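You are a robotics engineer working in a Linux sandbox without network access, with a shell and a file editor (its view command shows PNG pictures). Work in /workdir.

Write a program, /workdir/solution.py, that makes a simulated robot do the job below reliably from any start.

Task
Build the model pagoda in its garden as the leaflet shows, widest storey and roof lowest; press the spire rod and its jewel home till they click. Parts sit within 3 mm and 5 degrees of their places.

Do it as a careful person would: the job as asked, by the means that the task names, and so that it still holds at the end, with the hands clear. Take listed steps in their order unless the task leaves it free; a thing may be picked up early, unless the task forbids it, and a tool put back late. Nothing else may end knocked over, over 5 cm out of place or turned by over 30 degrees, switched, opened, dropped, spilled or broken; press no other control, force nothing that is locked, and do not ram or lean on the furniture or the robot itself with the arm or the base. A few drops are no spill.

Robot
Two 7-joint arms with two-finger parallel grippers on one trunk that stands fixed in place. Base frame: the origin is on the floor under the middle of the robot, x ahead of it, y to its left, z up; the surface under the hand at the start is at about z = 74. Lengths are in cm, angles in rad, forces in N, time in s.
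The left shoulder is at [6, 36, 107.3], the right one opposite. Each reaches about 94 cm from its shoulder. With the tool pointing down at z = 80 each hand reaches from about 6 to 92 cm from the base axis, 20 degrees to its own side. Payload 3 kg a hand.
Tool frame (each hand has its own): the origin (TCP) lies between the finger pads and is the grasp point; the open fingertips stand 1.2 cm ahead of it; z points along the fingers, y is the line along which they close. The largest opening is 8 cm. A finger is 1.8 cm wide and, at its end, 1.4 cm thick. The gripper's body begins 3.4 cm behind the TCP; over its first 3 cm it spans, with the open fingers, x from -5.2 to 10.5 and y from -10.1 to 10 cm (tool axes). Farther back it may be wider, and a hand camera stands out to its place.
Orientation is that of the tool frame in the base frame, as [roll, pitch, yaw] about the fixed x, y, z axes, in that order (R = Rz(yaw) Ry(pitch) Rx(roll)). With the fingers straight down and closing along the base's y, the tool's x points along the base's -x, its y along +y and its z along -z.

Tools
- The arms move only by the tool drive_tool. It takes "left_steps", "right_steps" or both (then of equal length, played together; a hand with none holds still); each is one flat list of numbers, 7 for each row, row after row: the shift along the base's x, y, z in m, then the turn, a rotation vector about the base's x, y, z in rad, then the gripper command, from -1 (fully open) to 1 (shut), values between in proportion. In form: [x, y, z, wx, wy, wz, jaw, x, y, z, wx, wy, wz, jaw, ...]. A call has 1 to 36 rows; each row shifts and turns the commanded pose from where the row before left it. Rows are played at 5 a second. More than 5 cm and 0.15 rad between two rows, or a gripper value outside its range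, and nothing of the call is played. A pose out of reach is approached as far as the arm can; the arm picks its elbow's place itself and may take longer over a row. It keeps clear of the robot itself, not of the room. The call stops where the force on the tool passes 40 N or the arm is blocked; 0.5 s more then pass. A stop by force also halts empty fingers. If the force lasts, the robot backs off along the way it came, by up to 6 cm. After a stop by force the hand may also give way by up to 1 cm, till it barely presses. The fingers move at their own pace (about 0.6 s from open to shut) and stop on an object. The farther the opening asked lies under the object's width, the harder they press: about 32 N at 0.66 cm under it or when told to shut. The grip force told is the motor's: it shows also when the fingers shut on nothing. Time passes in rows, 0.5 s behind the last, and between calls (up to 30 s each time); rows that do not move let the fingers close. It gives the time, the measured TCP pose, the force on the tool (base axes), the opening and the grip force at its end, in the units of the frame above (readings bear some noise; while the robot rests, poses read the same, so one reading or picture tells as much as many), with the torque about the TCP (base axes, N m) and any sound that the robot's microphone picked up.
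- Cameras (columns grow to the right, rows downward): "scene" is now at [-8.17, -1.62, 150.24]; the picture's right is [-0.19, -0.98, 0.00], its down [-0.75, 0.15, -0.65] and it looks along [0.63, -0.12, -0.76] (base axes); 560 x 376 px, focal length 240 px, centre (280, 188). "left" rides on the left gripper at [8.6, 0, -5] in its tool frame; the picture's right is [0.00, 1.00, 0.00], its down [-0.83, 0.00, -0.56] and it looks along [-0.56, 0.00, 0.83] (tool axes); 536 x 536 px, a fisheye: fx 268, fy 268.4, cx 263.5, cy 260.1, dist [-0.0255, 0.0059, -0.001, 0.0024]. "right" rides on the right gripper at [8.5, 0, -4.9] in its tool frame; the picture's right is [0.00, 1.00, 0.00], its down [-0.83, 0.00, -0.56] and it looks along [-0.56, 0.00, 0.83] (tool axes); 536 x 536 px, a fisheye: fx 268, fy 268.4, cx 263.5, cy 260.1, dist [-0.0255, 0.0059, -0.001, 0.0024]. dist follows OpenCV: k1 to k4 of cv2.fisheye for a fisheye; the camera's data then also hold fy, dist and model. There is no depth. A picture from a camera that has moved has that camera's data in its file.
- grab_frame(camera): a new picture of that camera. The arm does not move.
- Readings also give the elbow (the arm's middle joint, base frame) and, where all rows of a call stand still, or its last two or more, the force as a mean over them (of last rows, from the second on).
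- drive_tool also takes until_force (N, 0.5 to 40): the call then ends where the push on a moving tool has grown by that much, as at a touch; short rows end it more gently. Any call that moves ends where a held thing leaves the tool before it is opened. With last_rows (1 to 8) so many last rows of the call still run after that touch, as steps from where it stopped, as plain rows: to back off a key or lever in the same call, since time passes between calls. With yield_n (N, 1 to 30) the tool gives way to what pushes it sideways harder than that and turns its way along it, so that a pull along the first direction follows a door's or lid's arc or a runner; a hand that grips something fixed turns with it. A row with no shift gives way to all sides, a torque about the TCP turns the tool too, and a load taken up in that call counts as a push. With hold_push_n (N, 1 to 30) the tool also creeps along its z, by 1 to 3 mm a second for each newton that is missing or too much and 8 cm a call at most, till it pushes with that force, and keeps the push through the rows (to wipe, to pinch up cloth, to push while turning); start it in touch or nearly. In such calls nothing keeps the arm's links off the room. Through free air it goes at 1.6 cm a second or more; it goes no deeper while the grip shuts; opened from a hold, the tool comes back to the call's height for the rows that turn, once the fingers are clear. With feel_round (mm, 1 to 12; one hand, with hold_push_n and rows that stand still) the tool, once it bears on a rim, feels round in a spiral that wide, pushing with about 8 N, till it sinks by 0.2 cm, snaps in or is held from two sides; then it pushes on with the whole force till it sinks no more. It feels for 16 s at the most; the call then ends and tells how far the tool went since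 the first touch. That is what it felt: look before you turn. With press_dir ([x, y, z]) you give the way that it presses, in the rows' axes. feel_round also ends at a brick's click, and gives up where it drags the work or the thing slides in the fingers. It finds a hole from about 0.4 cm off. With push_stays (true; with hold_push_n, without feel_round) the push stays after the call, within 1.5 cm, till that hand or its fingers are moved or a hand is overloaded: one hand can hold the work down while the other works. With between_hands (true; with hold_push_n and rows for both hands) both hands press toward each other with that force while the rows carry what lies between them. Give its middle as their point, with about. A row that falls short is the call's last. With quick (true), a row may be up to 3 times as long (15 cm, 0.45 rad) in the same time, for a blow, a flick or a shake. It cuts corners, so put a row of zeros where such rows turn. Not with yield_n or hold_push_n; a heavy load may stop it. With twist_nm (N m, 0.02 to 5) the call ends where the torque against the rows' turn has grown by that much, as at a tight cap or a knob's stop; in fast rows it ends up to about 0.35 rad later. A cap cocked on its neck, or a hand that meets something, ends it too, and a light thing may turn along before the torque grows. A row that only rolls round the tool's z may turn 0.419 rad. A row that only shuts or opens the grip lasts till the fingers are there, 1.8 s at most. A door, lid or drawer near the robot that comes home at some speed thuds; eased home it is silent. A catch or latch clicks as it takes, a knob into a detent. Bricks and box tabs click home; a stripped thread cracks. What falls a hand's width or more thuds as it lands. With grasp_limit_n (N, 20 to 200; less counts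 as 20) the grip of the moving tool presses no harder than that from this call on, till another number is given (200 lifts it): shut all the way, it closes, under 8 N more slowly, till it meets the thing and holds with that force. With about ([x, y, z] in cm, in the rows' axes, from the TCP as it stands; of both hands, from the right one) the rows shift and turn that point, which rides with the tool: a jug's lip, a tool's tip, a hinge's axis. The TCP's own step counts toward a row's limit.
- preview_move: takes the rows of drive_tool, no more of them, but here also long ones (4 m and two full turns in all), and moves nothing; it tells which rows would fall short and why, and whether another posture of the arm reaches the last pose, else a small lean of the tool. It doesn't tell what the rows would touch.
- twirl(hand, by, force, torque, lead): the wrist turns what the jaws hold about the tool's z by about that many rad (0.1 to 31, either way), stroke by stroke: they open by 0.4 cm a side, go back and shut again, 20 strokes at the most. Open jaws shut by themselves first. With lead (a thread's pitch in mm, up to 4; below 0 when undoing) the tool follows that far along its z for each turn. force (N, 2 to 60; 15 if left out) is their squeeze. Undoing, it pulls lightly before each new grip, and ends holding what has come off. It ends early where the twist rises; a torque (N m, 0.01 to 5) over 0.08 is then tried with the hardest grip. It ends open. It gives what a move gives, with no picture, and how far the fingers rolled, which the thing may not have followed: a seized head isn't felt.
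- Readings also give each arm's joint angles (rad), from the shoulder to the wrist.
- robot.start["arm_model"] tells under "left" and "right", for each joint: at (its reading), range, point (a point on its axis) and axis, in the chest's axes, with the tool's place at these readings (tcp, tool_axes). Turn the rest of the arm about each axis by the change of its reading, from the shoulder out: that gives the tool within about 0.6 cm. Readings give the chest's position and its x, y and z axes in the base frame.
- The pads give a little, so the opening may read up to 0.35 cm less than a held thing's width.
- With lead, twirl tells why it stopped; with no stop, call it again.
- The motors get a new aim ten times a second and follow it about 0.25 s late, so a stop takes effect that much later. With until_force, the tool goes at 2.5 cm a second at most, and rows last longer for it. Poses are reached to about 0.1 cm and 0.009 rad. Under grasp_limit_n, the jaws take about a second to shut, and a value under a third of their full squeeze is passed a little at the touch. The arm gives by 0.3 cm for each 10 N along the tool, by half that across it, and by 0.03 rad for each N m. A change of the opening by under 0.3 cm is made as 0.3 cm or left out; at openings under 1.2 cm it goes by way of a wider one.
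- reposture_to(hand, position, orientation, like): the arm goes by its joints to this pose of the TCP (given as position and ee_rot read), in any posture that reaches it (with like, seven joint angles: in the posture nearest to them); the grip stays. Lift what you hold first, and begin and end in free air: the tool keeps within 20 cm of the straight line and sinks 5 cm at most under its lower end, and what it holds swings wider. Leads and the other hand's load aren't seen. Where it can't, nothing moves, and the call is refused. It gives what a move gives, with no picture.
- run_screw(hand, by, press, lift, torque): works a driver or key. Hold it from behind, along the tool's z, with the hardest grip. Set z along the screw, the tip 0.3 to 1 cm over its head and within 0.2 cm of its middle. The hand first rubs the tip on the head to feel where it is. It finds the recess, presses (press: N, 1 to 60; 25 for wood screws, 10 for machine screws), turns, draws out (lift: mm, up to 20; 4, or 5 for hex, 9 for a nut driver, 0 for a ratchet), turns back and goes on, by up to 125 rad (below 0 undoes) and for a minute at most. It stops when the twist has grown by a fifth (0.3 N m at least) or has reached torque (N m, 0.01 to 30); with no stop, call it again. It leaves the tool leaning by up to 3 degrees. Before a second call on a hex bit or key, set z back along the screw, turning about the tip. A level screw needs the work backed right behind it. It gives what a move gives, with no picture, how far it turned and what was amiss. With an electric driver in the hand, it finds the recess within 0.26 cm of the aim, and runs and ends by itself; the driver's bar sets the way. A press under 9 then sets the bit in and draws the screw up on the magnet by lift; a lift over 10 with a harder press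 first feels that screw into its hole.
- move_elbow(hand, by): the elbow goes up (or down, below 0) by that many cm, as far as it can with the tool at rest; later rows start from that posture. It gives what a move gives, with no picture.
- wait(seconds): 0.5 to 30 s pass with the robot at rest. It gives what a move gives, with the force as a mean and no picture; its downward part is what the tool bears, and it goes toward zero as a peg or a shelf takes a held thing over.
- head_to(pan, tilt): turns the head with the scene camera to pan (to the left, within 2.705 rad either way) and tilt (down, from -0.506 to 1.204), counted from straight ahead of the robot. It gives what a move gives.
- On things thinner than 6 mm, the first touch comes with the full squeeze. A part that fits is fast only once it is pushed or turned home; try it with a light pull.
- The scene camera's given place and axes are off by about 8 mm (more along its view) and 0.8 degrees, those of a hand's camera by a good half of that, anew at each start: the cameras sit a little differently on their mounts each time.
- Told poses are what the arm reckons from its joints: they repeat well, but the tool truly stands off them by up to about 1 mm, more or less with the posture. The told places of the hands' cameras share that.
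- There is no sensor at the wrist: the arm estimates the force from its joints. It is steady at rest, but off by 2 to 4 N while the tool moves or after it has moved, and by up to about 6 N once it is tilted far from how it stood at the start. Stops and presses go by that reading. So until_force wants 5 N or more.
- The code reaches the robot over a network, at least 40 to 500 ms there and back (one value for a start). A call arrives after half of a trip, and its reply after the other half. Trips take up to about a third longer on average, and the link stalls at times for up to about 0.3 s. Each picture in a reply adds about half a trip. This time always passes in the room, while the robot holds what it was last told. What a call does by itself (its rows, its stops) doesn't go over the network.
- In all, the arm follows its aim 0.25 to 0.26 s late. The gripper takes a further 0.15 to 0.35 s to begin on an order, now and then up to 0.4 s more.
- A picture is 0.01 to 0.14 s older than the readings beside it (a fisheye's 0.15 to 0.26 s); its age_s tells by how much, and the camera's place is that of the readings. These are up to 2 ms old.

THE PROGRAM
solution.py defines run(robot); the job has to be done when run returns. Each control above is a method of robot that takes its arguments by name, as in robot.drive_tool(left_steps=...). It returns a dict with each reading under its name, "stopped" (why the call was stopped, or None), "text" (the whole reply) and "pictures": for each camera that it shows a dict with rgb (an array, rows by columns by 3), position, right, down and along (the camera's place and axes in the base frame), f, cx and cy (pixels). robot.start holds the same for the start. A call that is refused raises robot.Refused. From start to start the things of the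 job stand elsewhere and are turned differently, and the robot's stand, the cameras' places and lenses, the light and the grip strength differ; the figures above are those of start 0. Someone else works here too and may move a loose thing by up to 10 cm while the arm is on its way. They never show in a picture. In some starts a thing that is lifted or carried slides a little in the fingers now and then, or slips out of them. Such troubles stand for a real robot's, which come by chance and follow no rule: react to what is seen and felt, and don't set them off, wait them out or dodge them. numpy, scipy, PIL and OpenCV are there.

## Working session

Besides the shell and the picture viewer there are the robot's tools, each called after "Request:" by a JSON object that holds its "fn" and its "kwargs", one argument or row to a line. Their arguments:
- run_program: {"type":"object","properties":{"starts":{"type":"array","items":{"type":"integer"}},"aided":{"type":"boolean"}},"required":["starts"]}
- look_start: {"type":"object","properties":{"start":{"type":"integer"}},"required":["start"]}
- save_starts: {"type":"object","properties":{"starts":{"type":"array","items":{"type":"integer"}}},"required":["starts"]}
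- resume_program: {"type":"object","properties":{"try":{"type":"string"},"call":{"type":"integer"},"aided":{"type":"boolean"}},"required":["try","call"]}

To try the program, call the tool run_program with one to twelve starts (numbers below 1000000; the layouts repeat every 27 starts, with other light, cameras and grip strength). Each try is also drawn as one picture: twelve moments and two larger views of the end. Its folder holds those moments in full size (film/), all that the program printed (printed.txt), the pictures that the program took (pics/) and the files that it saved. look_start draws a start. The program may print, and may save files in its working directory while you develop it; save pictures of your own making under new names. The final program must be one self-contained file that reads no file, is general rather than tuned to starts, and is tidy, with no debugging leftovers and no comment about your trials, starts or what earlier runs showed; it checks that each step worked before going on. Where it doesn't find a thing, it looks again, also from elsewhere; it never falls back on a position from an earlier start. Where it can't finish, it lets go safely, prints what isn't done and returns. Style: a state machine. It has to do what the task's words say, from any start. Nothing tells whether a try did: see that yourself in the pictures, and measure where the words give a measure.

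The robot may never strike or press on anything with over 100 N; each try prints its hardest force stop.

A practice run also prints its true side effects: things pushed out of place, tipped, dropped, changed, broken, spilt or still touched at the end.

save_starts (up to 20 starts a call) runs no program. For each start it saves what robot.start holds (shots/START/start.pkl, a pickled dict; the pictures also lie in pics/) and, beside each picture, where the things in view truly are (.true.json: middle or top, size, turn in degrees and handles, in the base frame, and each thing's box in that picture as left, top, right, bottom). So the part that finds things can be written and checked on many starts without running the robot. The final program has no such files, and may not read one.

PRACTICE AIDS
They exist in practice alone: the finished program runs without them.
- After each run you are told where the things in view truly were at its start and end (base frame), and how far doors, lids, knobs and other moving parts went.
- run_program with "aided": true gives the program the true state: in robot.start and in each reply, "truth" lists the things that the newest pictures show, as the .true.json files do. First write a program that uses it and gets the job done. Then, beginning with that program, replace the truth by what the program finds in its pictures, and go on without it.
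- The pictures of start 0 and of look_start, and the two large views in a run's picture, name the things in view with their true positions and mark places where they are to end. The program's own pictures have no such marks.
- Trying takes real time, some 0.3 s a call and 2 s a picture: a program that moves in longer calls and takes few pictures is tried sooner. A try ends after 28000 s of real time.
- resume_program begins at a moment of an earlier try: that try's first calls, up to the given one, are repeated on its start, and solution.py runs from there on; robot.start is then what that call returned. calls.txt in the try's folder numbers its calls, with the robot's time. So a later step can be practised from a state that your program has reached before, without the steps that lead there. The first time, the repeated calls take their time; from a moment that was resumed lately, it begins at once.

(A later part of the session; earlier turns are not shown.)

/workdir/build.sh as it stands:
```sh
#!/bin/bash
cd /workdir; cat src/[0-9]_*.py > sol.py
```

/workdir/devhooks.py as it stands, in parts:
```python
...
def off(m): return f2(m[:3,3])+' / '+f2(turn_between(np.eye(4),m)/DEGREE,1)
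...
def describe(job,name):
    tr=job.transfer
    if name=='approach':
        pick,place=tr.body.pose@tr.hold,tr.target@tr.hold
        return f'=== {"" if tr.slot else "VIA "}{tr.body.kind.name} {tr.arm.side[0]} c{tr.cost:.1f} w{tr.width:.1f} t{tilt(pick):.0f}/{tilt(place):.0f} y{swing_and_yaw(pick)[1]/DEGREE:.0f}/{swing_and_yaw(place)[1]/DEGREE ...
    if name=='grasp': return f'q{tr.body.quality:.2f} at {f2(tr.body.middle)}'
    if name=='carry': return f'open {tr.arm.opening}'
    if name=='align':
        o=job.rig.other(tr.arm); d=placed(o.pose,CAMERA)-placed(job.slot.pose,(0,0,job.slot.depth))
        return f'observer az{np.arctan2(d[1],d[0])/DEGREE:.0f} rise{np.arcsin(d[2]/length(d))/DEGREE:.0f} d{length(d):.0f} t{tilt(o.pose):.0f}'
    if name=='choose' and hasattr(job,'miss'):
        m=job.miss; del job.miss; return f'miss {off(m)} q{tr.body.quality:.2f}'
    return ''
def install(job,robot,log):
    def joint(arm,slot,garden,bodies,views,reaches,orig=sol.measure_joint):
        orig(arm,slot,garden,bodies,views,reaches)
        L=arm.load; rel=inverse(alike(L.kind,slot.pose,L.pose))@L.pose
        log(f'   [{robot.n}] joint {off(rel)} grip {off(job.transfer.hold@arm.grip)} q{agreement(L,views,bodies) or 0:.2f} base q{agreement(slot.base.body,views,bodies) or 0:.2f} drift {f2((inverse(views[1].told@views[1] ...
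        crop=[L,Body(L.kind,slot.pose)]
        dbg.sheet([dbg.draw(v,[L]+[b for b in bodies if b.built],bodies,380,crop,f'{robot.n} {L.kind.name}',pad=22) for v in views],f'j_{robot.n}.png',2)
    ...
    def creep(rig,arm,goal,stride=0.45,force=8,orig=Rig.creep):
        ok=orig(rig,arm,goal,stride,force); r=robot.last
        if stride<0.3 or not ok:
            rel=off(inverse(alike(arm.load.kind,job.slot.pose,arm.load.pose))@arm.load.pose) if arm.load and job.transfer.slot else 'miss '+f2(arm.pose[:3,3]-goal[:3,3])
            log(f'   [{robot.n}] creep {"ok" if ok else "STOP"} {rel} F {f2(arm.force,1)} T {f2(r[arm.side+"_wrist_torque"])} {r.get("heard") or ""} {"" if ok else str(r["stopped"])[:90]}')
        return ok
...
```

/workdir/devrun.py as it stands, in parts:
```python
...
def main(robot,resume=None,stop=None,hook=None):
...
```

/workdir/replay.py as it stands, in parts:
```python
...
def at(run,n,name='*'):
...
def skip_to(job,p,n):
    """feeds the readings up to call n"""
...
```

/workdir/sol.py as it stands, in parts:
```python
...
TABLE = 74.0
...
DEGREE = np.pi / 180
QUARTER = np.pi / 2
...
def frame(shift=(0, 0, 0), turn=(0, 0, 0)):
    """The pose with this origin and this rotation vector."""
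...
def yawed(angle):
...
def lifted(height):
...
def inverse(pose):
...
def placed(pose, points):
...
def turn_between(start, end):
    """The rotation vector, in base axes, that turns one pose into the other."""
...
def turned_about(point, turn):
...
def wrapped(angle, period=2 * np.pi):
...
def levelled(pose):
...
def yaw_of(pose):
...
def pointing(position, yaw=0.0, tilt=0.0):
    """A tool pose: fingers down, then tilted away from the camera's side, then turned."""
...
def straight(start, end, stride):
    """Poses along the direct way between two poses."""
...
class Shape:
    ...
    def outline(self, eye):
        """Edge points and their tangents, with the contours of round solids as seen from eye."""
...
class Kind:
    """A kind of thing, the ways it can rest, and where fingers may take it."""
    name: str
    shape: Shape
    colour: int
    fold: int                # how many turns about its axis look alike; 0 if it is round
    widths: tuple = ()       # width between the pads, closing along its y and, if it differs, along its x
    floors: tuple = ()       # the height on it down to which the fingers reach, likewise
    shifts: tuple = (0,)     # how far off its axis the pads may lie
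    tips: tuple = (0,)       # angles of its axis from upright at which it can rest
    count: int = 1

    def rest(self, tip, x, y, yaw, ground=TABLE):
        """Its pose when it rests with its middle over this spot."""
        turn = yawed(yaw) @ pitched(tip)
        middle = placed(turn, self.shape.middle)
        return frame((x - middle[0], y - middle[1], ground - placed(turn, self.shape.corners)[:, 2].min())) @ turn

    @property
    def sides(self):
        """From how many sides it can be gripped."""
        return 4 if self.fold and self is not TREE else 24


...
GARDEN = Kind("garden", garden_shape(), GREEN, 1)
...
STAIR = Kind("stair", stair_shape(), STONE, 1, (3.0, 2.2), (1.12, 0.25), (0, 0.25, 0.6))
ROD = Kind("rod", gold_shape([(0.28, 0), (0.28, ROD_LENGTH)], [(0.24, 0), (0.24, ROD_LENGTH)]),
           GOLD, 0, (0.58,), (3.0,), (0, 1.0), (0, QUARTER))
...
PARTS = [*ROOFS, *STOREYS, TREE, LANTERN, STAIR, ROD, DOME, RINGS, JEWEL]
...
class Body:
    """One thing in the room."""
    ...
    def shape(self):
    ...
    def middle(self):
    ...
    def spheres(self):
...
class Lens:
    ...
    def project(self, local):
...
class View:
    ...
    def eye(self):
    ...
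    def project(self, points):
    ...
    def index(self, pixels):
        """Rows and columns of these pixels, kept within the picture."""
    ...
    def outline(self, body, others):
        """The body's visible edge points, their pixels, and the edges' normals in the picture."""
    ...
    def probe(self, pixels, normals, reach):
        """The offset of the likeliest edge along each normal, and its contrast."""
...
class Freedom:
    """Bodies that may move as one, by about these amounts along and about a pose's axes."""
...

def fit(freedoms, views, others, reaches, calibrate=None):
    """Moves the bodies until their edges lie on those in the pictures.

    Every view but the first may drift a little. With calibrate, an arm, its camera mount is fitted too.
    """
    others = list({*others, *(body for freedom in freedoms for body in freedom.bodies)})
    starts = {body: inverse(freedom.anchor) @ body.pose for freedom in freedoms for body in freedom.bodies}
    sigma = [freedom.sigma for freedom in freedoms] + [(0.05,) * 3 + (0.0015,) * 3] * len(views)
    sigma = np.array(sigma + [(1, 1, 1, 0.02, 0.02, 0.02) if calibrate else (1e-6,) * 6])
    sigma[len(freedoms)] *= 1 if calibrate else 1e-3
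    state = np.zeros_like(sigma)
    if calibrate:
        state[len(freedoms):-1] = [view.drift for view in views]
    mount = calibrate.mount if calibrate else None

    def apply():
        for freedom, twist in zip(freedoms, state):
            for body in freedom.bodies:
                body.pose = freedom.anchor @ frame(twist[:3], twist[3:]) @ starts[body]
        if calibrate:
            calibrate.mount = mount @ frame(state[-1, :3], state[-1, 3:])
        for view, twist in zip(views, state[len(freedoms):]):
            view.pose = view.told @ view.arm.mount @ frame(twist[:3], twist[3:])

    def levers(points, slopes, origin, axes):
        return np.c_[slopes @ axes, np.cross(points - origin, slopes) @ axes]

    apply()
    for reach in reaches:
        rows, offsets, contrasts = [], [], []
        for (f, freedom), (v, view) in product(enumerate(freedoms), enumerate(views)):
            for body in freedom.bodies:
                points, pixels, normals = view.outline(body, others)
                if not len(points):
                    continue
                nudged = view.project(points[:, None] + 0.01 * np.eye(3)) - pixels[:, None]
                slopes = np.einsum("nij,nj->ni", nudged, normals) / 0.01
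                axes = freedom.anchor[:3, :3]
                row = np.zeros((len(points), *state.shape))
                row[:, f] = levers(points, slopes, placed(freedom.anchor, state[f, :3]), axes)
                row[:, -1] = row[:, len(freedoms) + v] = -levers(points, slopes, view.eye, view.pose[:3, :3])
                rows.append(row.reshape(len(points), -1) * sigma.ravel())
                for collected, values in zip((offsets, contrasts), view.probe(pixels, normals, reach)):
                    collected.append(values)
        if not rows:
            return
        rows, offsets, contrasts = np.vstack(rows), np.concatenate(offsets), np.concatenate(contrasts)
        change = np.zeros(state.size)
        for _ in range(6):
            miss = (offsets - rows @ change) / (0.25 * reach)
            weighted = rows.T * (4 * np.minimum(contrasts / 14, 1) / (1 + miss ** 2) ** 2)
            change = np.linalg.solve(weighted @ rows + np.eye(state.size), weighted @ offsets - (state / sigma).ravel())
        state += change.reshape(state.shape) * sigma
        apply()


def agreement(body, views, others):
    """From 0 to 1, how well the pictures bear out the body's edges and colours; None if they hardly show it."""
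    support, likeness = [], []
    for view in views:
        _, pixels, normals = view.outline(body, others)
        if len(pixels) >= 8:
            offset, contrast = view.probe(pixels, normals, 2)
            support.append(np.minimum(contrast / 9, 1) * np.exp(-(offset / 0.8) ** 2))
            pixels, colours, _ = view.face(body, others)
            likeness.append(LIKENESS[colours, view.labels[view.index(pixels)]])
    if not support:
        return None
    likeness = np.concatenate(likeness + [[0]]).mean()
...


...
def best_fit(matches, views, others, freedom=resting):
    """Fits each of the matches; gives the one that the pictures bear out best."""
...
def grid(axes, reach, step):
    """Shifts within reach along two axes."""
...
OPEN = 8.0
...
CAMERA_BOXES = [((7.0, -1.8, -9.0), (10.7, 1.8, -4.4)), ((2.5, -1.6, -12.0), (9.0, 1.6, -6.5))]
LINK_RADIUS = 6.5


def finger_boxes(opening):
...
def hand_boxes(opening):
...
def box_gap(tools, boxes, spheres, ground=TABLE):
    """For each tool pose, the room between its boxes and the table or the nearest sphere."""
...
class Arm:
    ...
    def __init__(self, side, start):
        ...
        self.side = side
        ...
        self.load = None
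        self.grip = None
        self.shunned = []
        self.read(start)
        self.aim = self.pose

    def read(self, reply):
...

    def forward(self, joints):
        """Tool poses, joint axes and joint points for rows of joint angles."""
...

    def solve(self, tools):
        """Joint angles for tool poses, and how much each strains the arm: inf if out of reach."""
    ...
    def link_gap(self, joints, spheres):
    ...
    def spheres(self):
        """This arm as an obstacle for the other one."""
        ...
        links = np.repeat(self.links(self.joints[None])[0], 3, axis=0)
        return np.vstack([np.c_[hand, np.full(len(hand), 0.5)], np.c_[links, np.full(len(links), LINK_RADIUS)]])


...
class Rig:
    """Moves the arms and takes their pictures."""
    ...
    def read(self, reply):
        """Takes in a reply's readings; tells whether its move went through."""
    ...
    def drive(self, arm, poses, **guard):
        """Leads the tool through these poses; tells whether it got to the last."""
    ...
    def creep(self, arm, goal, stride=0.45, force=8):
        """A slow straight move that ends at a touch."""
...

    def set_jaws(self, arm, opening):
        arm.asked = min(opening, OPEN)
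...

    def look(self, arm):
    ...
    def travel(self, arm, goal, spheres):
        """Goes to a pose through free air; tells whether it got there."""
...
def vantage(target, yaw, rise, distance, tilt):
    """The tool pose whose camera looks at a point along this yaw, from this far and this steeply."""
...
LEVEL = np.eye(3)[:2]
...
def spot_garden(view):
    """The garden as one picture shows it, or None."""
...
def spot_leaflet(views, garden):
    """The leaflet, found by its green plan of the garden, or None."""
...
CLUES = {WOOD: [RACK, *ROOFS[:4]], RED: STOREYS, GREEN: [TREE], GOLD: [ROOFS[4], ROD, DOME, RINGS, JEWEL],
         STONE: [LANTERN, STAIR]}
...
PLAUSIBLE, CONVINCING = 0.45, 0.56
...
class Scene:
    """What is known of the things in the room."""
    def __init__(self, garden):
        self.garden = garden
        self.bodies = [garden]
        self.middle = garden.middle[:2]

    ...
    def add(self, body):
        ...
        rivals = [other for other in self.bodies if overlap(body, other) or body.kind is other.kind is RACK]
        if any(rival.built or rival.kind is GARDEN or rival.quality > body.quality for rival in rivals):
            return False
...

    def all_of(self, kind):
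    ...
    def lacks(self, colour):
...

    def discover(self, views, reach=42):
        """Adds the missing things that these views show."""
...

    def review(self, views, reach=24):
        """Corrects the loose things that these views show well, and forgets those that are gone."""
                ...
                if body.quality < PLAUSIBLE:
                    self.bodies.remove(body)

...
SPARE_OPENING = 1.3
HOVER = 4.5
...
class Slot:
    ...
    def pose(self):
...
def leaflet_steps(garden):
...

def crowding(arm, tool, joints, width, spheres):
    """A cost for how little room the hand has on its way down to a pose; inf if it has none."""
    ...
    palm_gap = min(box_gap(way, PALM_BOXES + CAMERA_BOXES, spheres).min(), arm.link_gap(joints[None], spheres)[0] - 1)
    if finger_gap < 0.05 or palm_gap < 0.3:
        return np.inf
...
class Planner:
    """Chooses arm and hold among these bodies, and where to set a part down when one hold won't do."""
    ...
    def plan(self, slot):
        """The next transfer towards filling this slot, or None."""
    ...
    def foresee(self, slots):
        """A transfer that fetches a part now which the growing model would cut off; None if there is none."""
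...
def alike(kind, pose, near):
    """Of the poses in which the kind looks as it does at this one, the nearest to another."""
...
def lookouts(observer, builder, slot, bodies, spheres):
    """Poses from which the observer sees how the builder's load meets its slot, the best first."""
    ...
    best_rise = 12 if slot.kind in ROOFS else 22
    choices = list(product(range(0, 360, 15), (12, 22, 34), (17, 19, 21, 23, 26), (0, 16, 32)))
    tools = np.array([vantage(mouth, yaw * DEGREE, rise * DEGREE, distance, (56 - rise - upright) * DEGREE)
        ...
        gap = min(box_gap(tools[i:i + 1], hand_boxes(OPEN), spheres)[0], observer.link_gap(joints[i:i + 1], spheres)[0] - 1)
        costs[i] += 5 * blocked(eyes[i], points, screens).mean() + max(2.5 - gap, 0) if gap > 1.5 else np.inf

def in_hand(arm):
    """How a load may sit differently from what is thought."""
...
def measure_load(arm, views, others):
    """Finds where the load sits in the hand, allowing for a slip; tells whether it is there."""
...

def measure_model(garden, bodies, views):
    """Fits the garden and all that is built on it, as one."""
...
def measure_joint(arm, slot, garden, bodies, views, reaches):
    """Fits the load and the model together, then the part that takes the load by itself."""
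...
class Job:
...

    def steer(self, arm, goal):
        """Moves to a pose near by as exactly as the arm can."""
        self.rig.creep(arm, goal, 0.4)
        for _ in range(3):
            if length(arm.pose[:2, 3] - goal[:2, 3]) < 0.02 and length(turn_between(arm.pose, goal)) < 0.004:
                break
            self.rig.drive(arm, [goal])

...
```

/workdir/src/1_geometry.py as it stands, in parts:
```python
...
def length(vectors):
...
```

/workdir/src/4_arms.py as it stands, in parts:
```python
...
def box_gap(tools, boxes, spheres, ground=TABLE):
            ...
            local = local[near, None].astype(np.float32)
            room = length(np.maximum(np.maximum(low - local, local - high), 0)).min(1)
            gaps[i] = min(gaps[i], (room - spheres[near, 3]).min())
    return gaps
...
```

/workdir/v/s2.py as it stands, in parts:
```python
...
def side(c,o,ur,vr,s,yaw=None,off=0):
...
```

View /workdir/v/a.png

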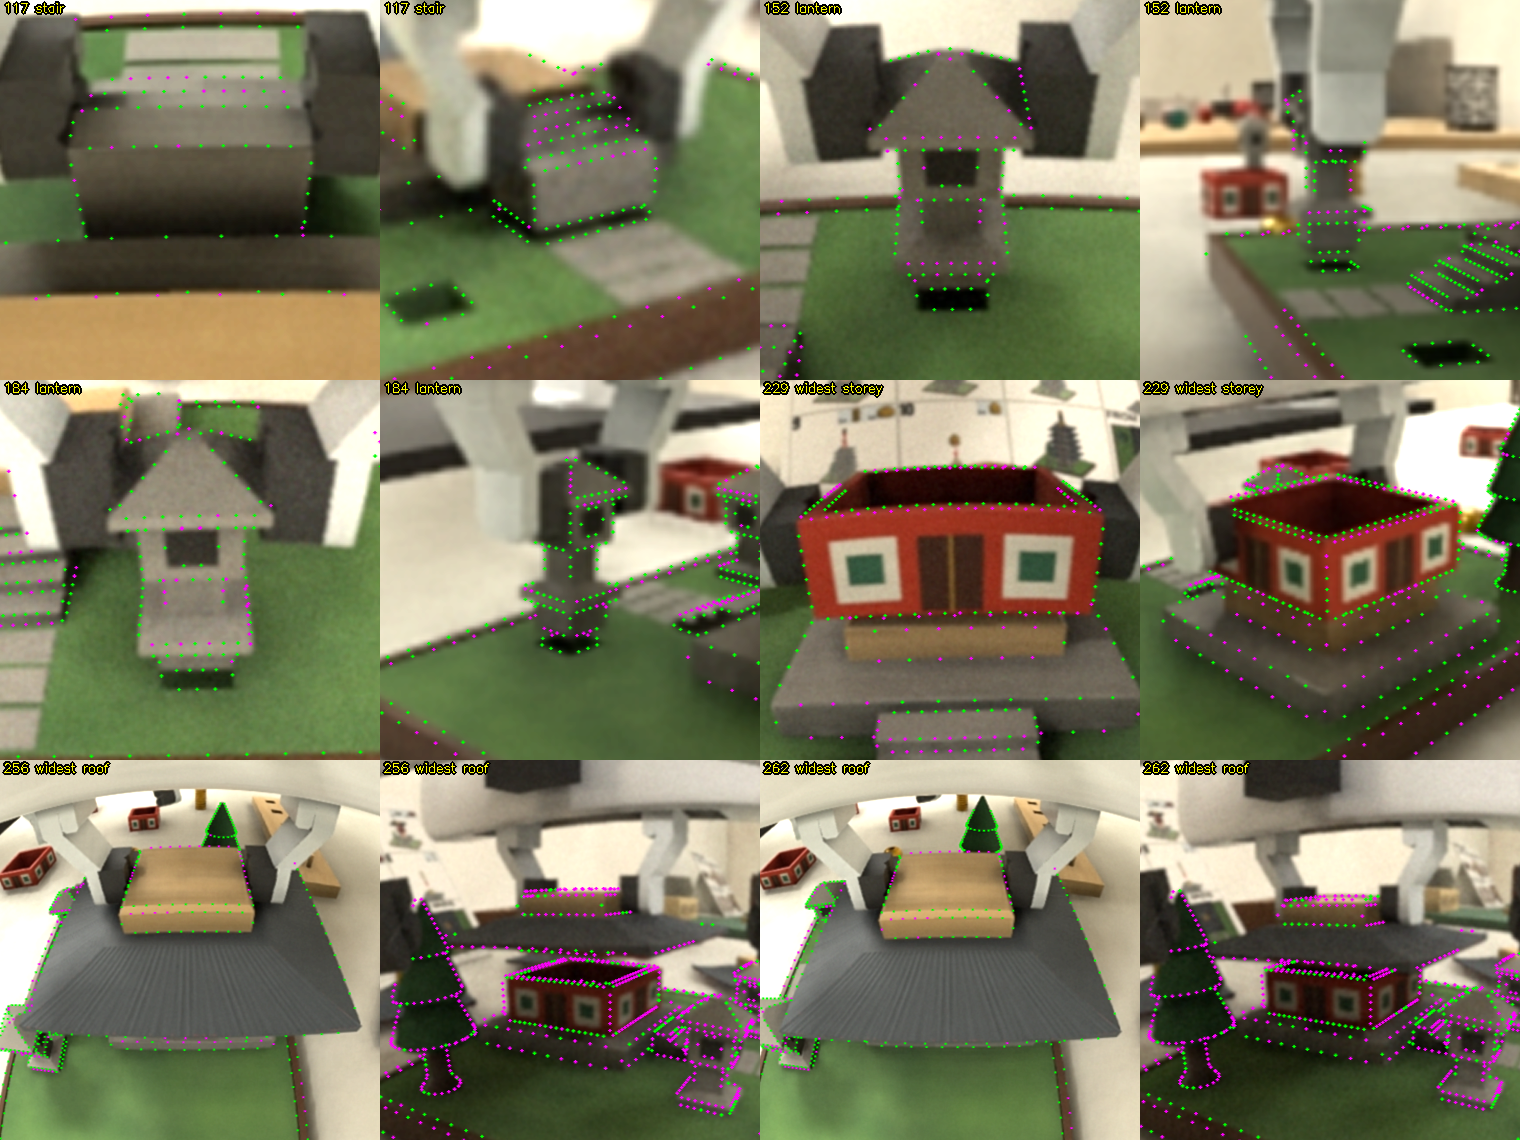

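```bash
cd /workdir && cat > v/c3.py <<'EOF'
from replay import *
job,p=at('020_start1',140); skip_to(job,p,142)
r=p.log[p.n][2]; print(r['text'][:700])
def skel(a,j=None):
    poses,_,pts=a.forward((a.joints if j is None else j)[None]); P=[pts[0,1],pts[0,2],pts[0,3],pts[0,4],pts[0,5],pts[0,6],poses[0,:3,3]-11*poses[0,:3,2],poses[0,:3,3]]
    return np.array(P)
for a in job.rig.arms: print(a.side,skel(a).round(0).tolist(),a.joints,a.solve(a.pose[None])[0][0],r[a.side+'_elbow'])
A,B=[skel(a) for a in job.rig.arms]
s=np.linspace(0,1,20)[:,None]
print(np.array([[length((A[i]+s*(A[i+1]-A[i]))[:,None]-(B[j]+s*(B[j+1]-B[j]))).min() for j in range(7)] for i in range(7)]).round(0))
R,L=job.rig.arms; print(R.link_gap(R.joints[None],L.spheres()),box_gap(R.pose[None],hand_boxes(8),L.spheres()))
EOF
export PYTHONPATH=$PYTHONPATH:.; python3 v/c3.py
```

```text
t: 260.3
left_position: [54.63, -10.37, 81.12]
left_ee_rot: [3.142, -0.002, 0.003]
left_force: [1.1, 2.3, -1.3]
left_wrist_torque: [-0.23, 0.15, -0.12]
left_opening: 2.19
left_finger_force: 28.3
left_joint angles: [0.674, 0.724, 0.098, 1.71, -0.099, 0.71, -2.316]
left_elbow: [26.69, 18.51, 125.5]
right_position: [44.51, -20.56, 85.36]
right_ee_rot: [-3.142, 0.316, -2.358]
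right_force: [-1.6, 0.0, -0.3]
right_wrist_torque: [-0.09, -0.26, -0.06]
right_opening: 7.96
right_finger_force: 0.1
right_joint angles: [-0.442, 0.119, 0.941, 2.773, 0.867, -0.005, -1.171]
right_elbow: [16.61, -33.59, 138.1]
right joints allow a turn about the tool's z of: [0.0, -4.189]
chest position: [0.02, -0.03, 107.31
right [[6.0, -36.0, 107.0], [9.0, -38.0, 139.0], [17.0, -34.0, 138.0], [32.0, -22.0, 104.0], [32.0, -22.0, 104.0], [42.0, -23.0, 95.0], [42.0, -23.0, 96.0], [44.0, -21.0, 85.0]] [-0.44  0.12  0.94  2.77  0.87 -0.01 -1.17] [ 0.47  0.08  0.07  2.72  1.17  0.08 -1.41] [16.61, -33.59, 138.1]
left [[6.0, 36.0, 107.0], [22.0, 23.0, 131.0], [27.0, 18.0, 126.0], [49.0, -4.0, 102.0], [49.0, -4.0, 102.0], [55.0, -10.0, 91.0], [55.0, -10.0, 92.0], [55.0, -10.0, 81.0]] [ 0.67  0.72  0.1   1.71 -0.1   0.71 -2.32] [ 0.68  0.72  0.09  1.71 -0.09  0.71 -2.32] [26.69, 18.51, 125.5]
[[62. 58. 53. 54. 54. 57. 57.]
 [57. 55. 52. 57. 57. 64. 64.]
 [51. 45. 24. 24. 24. 28. 28.]
 [53. 46. 24. 24. 24. 28. 28.]
 [53. 46. 21. 21. 18. 18. 18.]
 [61. 53. 21. 21. 18. 18. 18.]
 [61. 53. 21. 21. 15. 15. 14.]]
[6.07] [2.61]
```

```bash
cd /workdir && python3 - <<'EOF'
s=open('src/3_vision.py').read()
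a=s.index("def fit("); b=s.index("def agreement")
s=s[:a]+'''def fit(freedoms, views, others, reaches, calibrate=None):
    """Moves the bodies until their edges lie on those in the pictures.

    Every view but the first may drift a little. With calibrate, an arm, its camera mount is fitted too.
    """
    starts = {body: body.pose for freedom in freedoms for body in freedom.bodies}
    others = list(dict.fromkeys([*others, *starts]))
    sigma = [freedom.sigma for freedom in freedoms] + [(0.05,) * 3 + (0.0015,) * 3] * len(views)
    sigma = np.array(sigma + [(1, 1, 1, 0.02, 0.02, 0.02) if calibrate else (1e-6,) * 6])
    sigma[len(freedoms)] *= 1 if calibrate else 1e-3
    state = np.zeros_like(sigma)
    if calibrate:
        state[len(freedoms):-1] = [view.drift for view in views]
    mount = calibrate.mount if calibrate else None

    def apply():
        for body, start in starts.items():
            body.pose = start
        for freedom, twist in zip(freedoms, state):
            move = freedom.anchor @ frame(twist[:3], twist[3:]) @ inverse(freedom.anchor)
            for body in freedom.bodies:
                body.pose = move @ body.pose
        if calibrate:
            calibrate.mount = mount @ frame(state[-1, :3], state[-1, 3:])
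        for view, twist in zip(views, state[len(freedoms):]):
            view.pose = view.told @ view.arm.mount @ frame(twist[:3], twist[3:])

    def levers(points, slopes, origin, axes):
        return np.c_[slopes @ axes, np.cross(points - origin, slopes) @ axes]

    apply()
    for reach in reaches:
        rows, offsets, contrasts = [], [], []
        for body, (v, view) in product(starts, enumerate(views)):
            points, pixels, normals = view.outline(body, others)
            if not len(points):
                continue
            nudged = view.project(points[:, None] + 0.01 * np.eye(3)) - pixels[:, None]
            slopes = np.einsum("nij,nj->ni", nudged, normals) / 0.01
            row = np.zeros((len(points), *state.shape))
            for f, freedom in enumerate(freedoms):
                if body in freedom.bodies:
                    row[:, f] = levers(points, slopes, placed(freedom.anchor, state[f, :3]), freedom.anchor[:3, :3])
            row[:, -1] = row[:, len(freedoms) + v] = -levers(points, slopes, view.eye, view.pose[:3, :3])
            rows.append(row.reshape(len(points), -1) * sigma.ravel())
            for collected, values in zip((offsets, contrasts), view.probe(pixels, normals, reach)):
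                collected.append(values)
        if not rows:
            return
        rows, offsets, contrasts = np.vstack(rows), np.concatenate(offsets), np.concatenate(contrasts)
        change = np.zeros(state.size)
        for _ in range(6):
            miss = (offsets - rows @ change) / (0.25 * reach)
            weighted = rows.T * (4 * np.minimum(contrasts / 14, 1) / (1 + miss ** 2) ** 2)
            change = np.linalg.solve(weighted @ rows + np.eye(state.size), weighted @ offsets - (state / sigma).ravel())
        state += change.reshape(state.shape) * sigma
        apply()


'''+s[b:]
open('src/3_vision.py','w').write(s)

s=open('src/4_arms.py').read()
s=s.replace('''        return np.vstack([np.c_[hand, np.full(len(hand), 0.5)], np.c_[links, np.full(len(links), LINK_RADIUS)]])''',
'''        return np.vstack([np.c_[hand, np.full(len(hand), ARM_MARGIN)],
                          np.c_[links, np.full(len(links), LINK_RADIUS + ARM_MARGIN)]])''').replace("LINK_RADIUS = 6.5\n","LINK_RADIUS = 6.5\nARM_MARGIN = 2.2\n")
s=s.replace("        self.grip = None\n","        self.grip = None\n        self.width = 0\n")
s=s.replace('''    def forward(self''','''    @property
    def holding(self):
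        return self.opening > 0.6 * self.width

    def forward(self''')
open('src/4_arms.py','w').write(s)

s=open('src/5_scene.py').read()
s=s.replace('''    def discover(self''','''    def missing(self):
        return [kind for kind in PARTS if len(self.all_of(kind)) < kind.count]

    def doubtful(self):
        """Loose things of which there seem to be too many, while their like is missing."""
        kinds = [kind for colour in CLUES if self.lacks(colour) for kind in CLUES[colour]]
        return sorted((body for body in self.bodies if body.kind in kinds and not body.built
                       and len(self.all_of(body.kind)) > body.kind.count), key=lambda body: body.quality)

    def forget(self, body):
        self.bodies = [other for other in self.bodies if other is not body]

    def update(self, views):
        self.review(views)
        self.discover(views, 35)

    def model(self):
        """The garden and all that is built on it, free to move a little as one."""
        built = [body for body in self.bodies if body.built]
        level = levelled(self.garden.pose) @ inverse(self.garden.pose)
        for body in built:
            body.pose = level @ body.pose
        return Freedom(built, frame(built[-1].middle), (0.5, 0.5, 0.2, 0.002, 0.002, 0.03))

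    def locate_model(self, views):
        """Fits the model to the views, wherever near by it may have been pushed; tells whether they show it."""
        garden = self.garden
        starts = {body: body.pose for body in self.model().bodies}
        fit([self.model()], views, self.bodies, (5, 4, 3, 2))
        best = agreement(garden, views, self.bodies) or 0, [body.pose for body in starts]
        if best[0] < PLAUSIBLE:
            poses = [starts[garden] @ yawed(yaw * DEGREE) for yaw in range(-30, 31, 2)]
            for match in search(GARDEN, poses, grid(LEVEL, 11, 0.2), views, [])[:3]:
                for body, pose in starts.items():
                    body.pose = match.pose @ inverse(starts[garden]) @ pose
                fit([self.model()], views, self.bodies, (6, 5, 4, 3, 2))
                tried = agreement(garden, views, self.bodies) or 0, [body.pose for body in starts]
                best = max(best, tried, key=lambda outcome: outcome[0])
        for body, pose in zip(starts, best[1] if best[0] > 0.3 else starts.values()):
            body.pose = pose
        return best[0] > 0.3

    def discover(self''')
s=s.replace("                    self.bodies.remove(body)","                    self.forget(body)")
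s=s.replace("        self.garden = garden\n","        self.garden, garden.built = garden, True\n")
s=s.replace("if any(rival.built or rival.kind is GARDEN or rival.quality","if any(rival.built or rival.quality")
open('src/5_scene.py','w').write(s)

s=open('src/7_fitting.py').read()
a=s.index("def measure_model")
s=s[:a]+'''def measure_joint(arm, slot, scene, views):
    """Fits the load, the model, and the part that is to take the load, all together."""
    freedoms, base = [in_hand(arm)(arm.load), scene.model()], slot.base.body
    if base is not scene.garden:
        give = 0.01 if base.kind is ROD else 1e-4
        freedoms.insert(0, Freedom([base], base.pose, (0.012, 0.012, 0.005, give, give, 0.003)))
    fit(freedoms, views, scene.bodies, (3, 2, 1.5, 1.5))
    arm.grip = inverse(arm.pose) @ arm.load.pose


def measure_seating(body, slot, scene, views):
    """Finds a part that was let go at its slot; gives its pose relative to its seat."""
    def loosely(match):
        return Freedom([match], match.pose, (0.1, 0.1, 0.2, 0.02, 0.02, 0.02))

    others = [other for other in scene.bodies if other is not body]
    matches = [Body(body.kind, alike(body.kind, slot.pose, body.pose)), Body(body.kind, body.pose)]
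    match = best_fit(matches, views, others, loosely)
    body.pose = match.pose
    fit([loosely(body), scene.model()], views, others, (3, 2, 1.5))
    body.quality = agreement(body, views, others) or 0
    return inverse(alike(body.kind, slot.pose, body.pose)) @ body.pose
'''
s=s.replace("(17, 19, 21, 23, 26)","(20, 22, 24, 26, 29)").replace("max(2.5 - gap, 0)","max(2 - gap, 0)")
open('src/7_fitting.py','w').write(s)
EOF
cat > src/8_states.py <<'EOF'
# ---------------------------------------------------------------- the job

# Yaw, rise and tilt in degrees of the views round the garden, for the right arm; the left one's are mirrored.
CALIBRATION_VIEWS = [(0, 50, 0), (-55, 68, -15), (90, 35, 25), (172, 58, -5), (50, 70, -20)]
# Where to try next, in x and y, when a part meets the rim of its slot.
PECKS = [(0, 0), (0, 0), (1, 0), (-1, 0), (0, 1), (0, -1), (0.9, 0.9), (-0.9, -0.9), (0.9, -0.9), (-0.9, 0.9)]
MOST_TRIES = 8
FAR, NEAR = 1.2, 0.35       # heights over a slot's mouth at which the load is measured


class Job:
    """The state machine. Each state is a method that returns the next one."""

    def __init__(self, robot):
        self.rig = Rig(robot)
        self.scene = self.slot = self.transfer = self.origin = None
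        self.slots, self.views = [], []
        self.searches = self.pecks = self.looks = 0

    # ---- helpers

    @property
    def arm(self):
        return self.transfer.arm

    def obstacles(self):
        return self.scene.spheres() if self.scene else np.zeros((0, 4))

    def park(self, arm):
        return length(arm.pose[:3, 3] - arm.park[:3, 3]) < 2 or self.rig.travel(arm, arm.park, self.obstacles())

    def make_way(self, arm):
        """Parks the other arm, if need be after this one."""
        other = self.rig.other(arm)
        return self.park(other) or not arm.load and self.park(arm) and self.park(other)

    def look_from(self, arm, poses, most=None):
        """Views from those of the poses that the arm can get to."""
        self.make_way(arm)
        arm.asked = OPEN
        views = (self.rig.look(arm) for pose in poses if self.rig.travel(arm, pose, self.obstacles()))
        return list(islice(views, most))

    def look_at(self, point, distance, yaw):
        """A view of a point, along about this yaw."""
        for arm in sorted(self.rig.arms, key=lambda arm: -arm.sign * (point[1] - self.scene.middle[1])):
            poses = [vantage(point, yaw + turn * DEGREE, 58 * DEGREE, distance * far, 0)
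                     for far in (1, 1.3) for turn in (0, 50, -50, 110, -110, 180)]
            if views := self.look_from(arm, poses, 1):
                return views
        return []

    def look_both(self):
        return [self.rig.look(self.arm), self.rig.look(self.rig.other(self.arm))]

    def rise(self, height):
        self.rig.drive(self.arm, straight(self.arm.aim, lifted(height) @ self.arm.pose, 1))

    def let_go(self):
        """Opens the fingers and draws the hand up."""
        arm = self.arm
        if arm.load:
            arm.load.held, arm.load = False, None
        self.rig.set_jaws(arm, self.transfer.width + SPARE_OPENING)
        self.rise(HOVER)

    def has_room(self, tool):
        joints, strain = self.arm.solve(tool[None])
        spheres = self.scene.spheres([self.transfer.body])
        return strain[0] + crowding(self.arm, tool, joints[0], self.transfer.width, spheres, -0.15) < np.inf

    def over_slot(self, height):
        """The tool pose that holds the load this high over its seat."""
        seat, load = self.slot.pose, self.arm.load
        twist = wrapped(yaw_of(inverse(seat) @ self.scene.garden.pose), QUARTER)
        seat = seat @ yawed(np.clip(twist, -0.004, 0.004))
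        return alike(load.kind, seat, load.pose) @ lifted(height) @ inverse(self.arm.grip)

    def gap(self):
        """How far the load still is over its seat."""
        return (inverse(self.slot.pose) @ self.arm.load.pose)[2, 3]

    def push(self, height, force, stride=0.15):
        """Lowers the load along its slot's axis to this height over its seat, or till it meets this force."""
        goal = frame(self.slot.pose[:3, 2] * (height - self.gap())) @ self.arm.pose
        return self.rig.creep(self.arm, goal, stride, force)

    def retry(self, failed_tool=None):
        if failed_tool is not None:
            self.arm.shunned.append(failed_tool)
        self.slot.tries += 1
        return self.choose

    # ---- states: getting to know the table

    def find_garden(self):
        for arm in self.rig.arms:
            for pose in [arm.pose] + [pointing((50, y * arm.sign, TABLE + 28)) for y in (0, 25, 50)]:
                for view in self.look_from(arm, [pose]):
                    if garden := spot_garden(view):
                        self.scene = Scene(garden)
                        return self.calibrate
        return self.finish

    def calibrate(self):
        """Looks at the garden from all sides to learn how each camera sits on its hand."""
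        garden = self.scene.garden
        for arm in self.rig.arms[::-1]:
            centre = garden.middle + (0, 2 * arm.sign, 0)
            views = self.look_from(arm, [vantage(centre, -arm.sign * yaw * DEGREE, rise * DEGREE, 22, tilt * DEGREE)
                                         for yaw, rise, tilt in CALIBRATION_VIEWS])
            sightings = [(view, seen) for view in views if (seen := spot_garden(view))]
            if len(sightings) > 1:
                calibrate(arm, garden, sightings)
            self.views += views
        self.slots = leaflet_steps(garden)
        return self.survey

    def survey(self):
        for arm in self.rig.arms:
            y = self.scene.middle[1] + arm.sign * np.array([13, 13, 39, 39])
            self.views += self.look_from(arm, [pointing((*spot, TABLE + 20)) for spot in zip((45, 73, 73, 45), y)])
        self.scene.bodies += filter(None, [spot_leaflet(self.views, self.scene.garden)])
        self.scene.discover(self.views)
        self.views = []
        return self.choose

    def search(self):
        """Looks again for what is missing: closely at doubtful things, then all over the table from a new side."""
        scene, yaw = self.scene, self.searches * 2.0
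        self.searches += 1
        for body in scene.doubtful():
            if body in scene.doubtful():
                views = self.look_at(body.middle, 19, yaw) + self.look_at(body.middle, 19, yaw + 1.2)
                scene.forget(body)
                scene.discover(views, 30)
        last_seen = self.arm.pose[:3, 3] * (1, 1, 0) + (0, 0, TABLE) if self.transfer else scene.garden.middle
        spots = [np.array([x, scene.middle[1] + y, TABLE]) for x in (40, 60, 80) for y in (-44, -22, 0, 22, 44)]
        views = []
        for spot in [last_seen] + sorted(spots, key=lambda spot: length(spot - last_seen)):
            if not scene.missing():
                break
            views = views[-2:] + self.look_at(spot, 25, yaw)
            scene.review(views[-1:])
            scene.discover(views, 35)
        self.slot.tries += 2 * (self.slot.kind in scene.missing())
        return self.choose

    # ---- states: taking a part

    def choose(self):
        """Plans the next transfer."""
        slots = [slot for slot in self.slots if not slot.body]
        if not slots or slots[0].tries >= MOST_TRIES:
            return self.finish
        self.slot, missing = slots[0], self.scene.missing()
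        loose = [body for body in self.scene.all_of(self.slot.kind) if not body.built]
        if not loose or missing and not self.searches:
            return self.search
        planner = Planner(self.rig.arms, self.scene.bodies)
        transfer = not slots[-1].foreseen and planner.foresee(slots) or planner.plan(self.slot)
        if not transfer:
            self.scene.forget(loose[0])
            self.slot.tries += 2
            return self.search
        self.transfer = transfer
        return self.approach

    def approach(self):
        """Goes over the part and looks whether it still lies as planned."""
        arm, body, hold = self.arm, self.transfer.body, self.transfer.hold
        planned = body.pose @ hold
        self.make_way(arm)
        arm.asked = min(self.transfer.width + SPARE_OPENING, OPEN)
        if not self.rig.travel(arm, lifted(HOVER) @ planned, self.obstacles()):
            return self.retry(planned)
        self.scene.update([self.rig.look(arm)])
        tool = body.pose @ hold
        moved = length(tool[:3, 3] - planned[:3, 3]) > 0.8 or length(turn_between(tool, planned)) > 0.2
        return self.grasp if body in self.scene.bodies and not moved and self.has_room(tool) else self.retry()

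    def grasp(self):
        """Comes down on the part, shuts the fingers and lifts it."""
        arm, transfer = self.arm, self.transfer
        self.origin = transfer.body.pose @ transfer.hold
        self.rig.drive(arm, straight(arm.aim, lifted(HOVER) @ self.origin, 1))
        if self.rig.creep(arm, self.origin):
            self.rig.set_jaws(arm, 0)
            if (transfer.width - 0.4 if transfer.slot else 0.3) < arm.opening < transfer.width + 0.25:
                transfer.body.held, arm.load = True, transfer.body
                arm.grip, arm.width = inverse(transfer.hold), arm.opening
                self.rise(HOVER)
                self.pecks = self.looks = 0
                return self.carry
        arm.shunned.append(self.origin)
        return self.recover

    def recover(self):
        """The hand has missed or lost its part: looks for it afresh."""
        self.let_go()
        self.scene.forget(self.transfer.body)
        self.scene.update([self.rig.look(self.arm)])
        return self.retry()

    def carry(self):
        arm, slot = self.arm, self.transfer.slot
        goal = self.transfer.target @ inverse(arm.grip)
        height = slot.depth - slot.drop + FAR if slot else FAR
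        arrived = arm.holding and self.make_way(arm) and self.rig.travel(arm, lifted(height) @ goal, self.obstacles())
        if not arm.holding:
            return self.recover
        if not arrived:
            arm.shunned.append(goal)
            return self.take_back
        return self.watch if slot else self.set_down

    def take_back(self):
        """Brings a load that can't be placed back to where it came from."""
        self.slot.tries += 1
        self.make_way(self.arm)
        self.rig.travel(self.arm, lifted(2) @ self.origin, self.obstacles())
        return self.set_down if self.arm.holding else self.recover

    def set_down(self):
        """Lowers the load till it touches, and looks how it has come to rest."""
        arm = self.arm
        lowest = placed(arm.load.pose, arm.load.shape.corners)[:, 2].min()
        self.rig.creep(arm, lifted(TABLE - 0.15 - lowest) @ arm.pose, 0.25, 6)
        self.let_go()
        self.scene.update([self.rig.look(arm)])
        return self.choose

    # ---- states: fitting it

    def watch(self):
        """Brings the other hand's camera beside the slot."""
        arm, slot = self.arm, self.slot
        observer = self.rig.other(arm)
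        hand = np.vstack([arm.spheres(), arm.load.spheres()])
        stroke = [hand + (0, 0, height - FAR, 0) for height in (slot.drop - slot.depth, FAR, HOVER)]
        observer.asked = OPEN
        for pose in islice(lookouts(observer, arm, slot, self.scene.bodies, np.vstack([self.obstacles(), *stroke])), 40):
            if self.rig.travel(observer, pose, np.vstack([self.obstacles(), arm.load.spheres()])):
                break
        return self.align

    def align(self):
        """Measures the load against its slot, and steers it till it hangs just over the mouth."""
        arm, slot, scene = self.arm, self.slot, self.scene
        views, expected = self.look_both(), slot.pose
        self.looks += 1
        if not arm.holding:
            return self.recover
        if not scene.locate_model(views) or not measure_load(arm, views, scene.bodies) or self.looks > 6:
            return self.take_back
        if length(slot.pose[:3, 3] - expected[:3, 3]) > 1:
            self.transfer.target = alike(slot.kind, slot.target, arm.load.pose)
            return self.carry
        measure_joint(arm, slot, scene, views)
        if not self.has_room(self.over_slot(slot.drop)):
            return self.take_back
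        goal = self.over_slot(slot.depth + NEAR)
        miss = inverse(goal @ arm.grip) @ arm.load.pose
        if length(miss[:3, 3]) < 0.25 and length(turn_between(goal, arm.pose)) < 3 * DEGREE:
            return self.tip_in if slot.kind is STAIR else self.insert
        self.rig.steer(arm, goal)
        return self.align

    def insert(self):
        """Pushes the load home; after each stop it goes on from where the chamfers have led it."""
        slot = self.slot
        aside = np.array([*PECKS[self.pecks], 0]) * (0.14 if slot.kind.fold else 0.09)
        self.rig.steer(self.arm, frame(aside) @ self.over_slot(slot.depth + 0.2))
        for force in 8, 13, 16:
            if self.push(slot.drop - 0.15, force) or self.gap() < slot.drop + 0.25:
                break
        if self.gap() > slot.depth - 0.35:
            return self.back_off
        return self.press if slot.snaps else self.release

    def tip_in(self):
        """Leads a part without chamfers in by one corner, and stands it up against the socket's walls."""
        arm, depth = self.arm, self.slot.depth
        seat = self.over_slot(0) @ arm.grip @ frame(np.array([*PECKS[self.pecks], 0]) * 0.1)

        def tool(x, y, z, tip):
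            tipped = turned_about((-1.1, 1.49, 0.2), tip * np.array([-8, -12, 0]) * DEGREE)
            return seat @ frame((x, y, depth + z)) @ tipped @ inverse(arm.grip)

        self.rig.steer(arm, tool(0.25, -0.25, 0.3, 1))
        way = (0.25, -0.25, -0.2, 1), (-0.1, 0.07, -0.2, 1), (-0.15, 0.07, -0.2, 0), (-0.13, 0.04, -depth - 0.15, 0)
        for waypoint in way:
            if not self.rig.creep(arm, tool(*waypoint), 0.15, 10):
                break
        if 0.25 < self.gap() < depth - 0.1:
            self.push(-0.15, 16)
        return self.release if self.gap() < depth - 0.35 else self.back_off

    def back_off(self):
        """Lifts the load off the rim for another go."""
        self.rise(self.slot.depth + NEAR - min(self.gap(), self.slot.depth))
        self.pecks, self.looks = self.pecks + 1, 0
        return self.align if self.pecks < len(PECKS) else self.take_back

    def press(self):
        """Presses harder and harder till the part clicks."""
        for force in 14, 20, 26, 32:
            if not self.rig.clicked:
                self.push(-1.8, force, 0.1)
        return self.release if self.rig.clicked else self.back_off

    def release(self):
        self.rig.drive(self.arm, [self.arm.pose])
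        self.let_go()
        return self.verify

    def verify(self):
        """Looks whether the part sits in its slot."""
        slot, scene, body = self.slot, self.scene, self.transfer.body
        self.miss = miss = measure_seating(body, slot, scene, self.look_both())
        self.rig.clicked = False
        self.park(self.rig.other(self.arm))
        scene.forget(body)
        if body.quality < 0.3:
            return self.retry()
        scene.bodies.append(body)
        if length(miss[:2, 3]) > 0.3 or miss[2, 3] > slot.drop + 0.25:
            return self.retry()
        body.pose, body.built, slot.body = alike(body.kind, slot.pose, body.pose), True, body
        return self.choose

    def finish(self):
        """Takes the hands away and tells what isn't done."""
        for arm in self.rig.arms * 2:
            self.park(arm)
        undone = [slot.kind.name for slot in self.slots if not slot.body] if self.slots else ["garden not found"]
        if undone:
            print("Not done:", ", ".join(undone))
        return None


def run(robot):
    job = Job(robot)
    state = job.find_garden
    while state:
        state = state()
EOF
python3 - <<'EOF'
s=open('/workdir/src/4_arms.py').read()
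s=s.replace('''    def set_jaws(''','''    def steer(self, arm, goal):
        """Moves to a pose near by as exactly as the arm can."""
        for nudge in range(3 * self.creep(arm, goal, 0.4)):
            if length(arm.pose[:2, 3] - goal[:2, 3]) > 0.02 or length(turn_between(arm.pose, goal)) > 0.004:
                self.drive(arm, [goal])

    def set_jaws(''')
open('/workdir/src/4_arms.py','w').write(s)
s=open('/workdir/src/6_plans.py').read()
s=s.replace("def crowding(arm, tool, joints, width, spheres):","def crowding(arm, tool, joints, width, spheres, least=0.05):").replace("if finger_gap < 0.05 or palm_gap < 0.3:","if finger_gap < least or palm_gap < least + 0.25:")
open('/workdir/src/6_plans.py','w').write(s)
s=open('/workdir/devhooks.py').read()
s=s.replace("def joint(arm,slot,garden,bodies,views,reaches,orig=sol.measure_joint):\n        orig(arm,slot,garden,bodies,views,reaches)","def joint(arm,slot,scene,views,orig=sol.measure_joint):\n        orig(arm,slot,scene,views); garden,bodies=scene.garden,scene.bodies")
s=s.replace("""    if name=='align':""","""    if name=='search': return 'missing '+str([k.name for k in job.scene.missing()])
    if name=='align' and not job.looks and not job.pecks:""")
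s=s.replace("""else str(r["stopped"])[:90]}')""","""else "" if "as much as was asked" in str(r["stopped"]) else str(r["stopped"])[:110]}')""")
open('/workdir/devhooks.py','w').write(s)
EOF
./build.sh; cat > solution.py <<'EOF'
import sys; sys.path.insert(0,'/workdir')
import devrun
def run(robot): devrun.main(robot)
EOF
python3 -m pyflakes sol.py 2>&1 | head; python3 -c "import sol"
```

```text
python3.13: No module named pyflakes
```

```bash
cd /workdir && python3 - <<'EOF'
s=open('/workdir/src/4_arms.py').read()
s=s.replace('''            room = length(np.maximum(np.maximum(low - local, local - high), 0)).min(1)
''','''            beyond = np.maximum(low - local, local - high)
            room = (length(np.maximum(beyond, 0)) + np.minimum(beyond.max(2), 0)).min(1)
''')
open('/workdir/src/4_arms.py','w').write(s)
s=open('/workdir/src/8_states.py').read()
s=s.replace("        self.rig.clicked = False\n        self.park","        self.park").replace("                self.pecks = self.looks = 0\n","                self.pecks, self.looks, self.rig.clicked = 0, 0, False\n")
open('/workdir/src/8_states.py','w').write(s)
EOF
./build.sh; cat > v/c4.py <<'EOF'
from replay import *
job,p=at('020_start1',176,'align'); job.looks=job.pecks=job.searches=0; job.arm.width=2.19
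print(job.align.__name__)
try: print(job.align())
except rec.End as e: print('end',e)
job,p=at('020_start1',206,'verify'); job.looks=job.pecks=job.searches=0
try: print(job.verify())
except rec.End as e: print('end',e)
print(off(job.miss))
EOF
export PYTHONPATH=$PYTHONPATH:.; python3 v/c4.py
```

```text
align
<bound method Job.align of <sol.Job object at 0x7f4d7deb16a0>>
<bound method Job.choose of <sol.Job object at 0x7f4d7deaead0>>
-0.02 -0.01 -0.02 / -0.7 0.5 0.2
```

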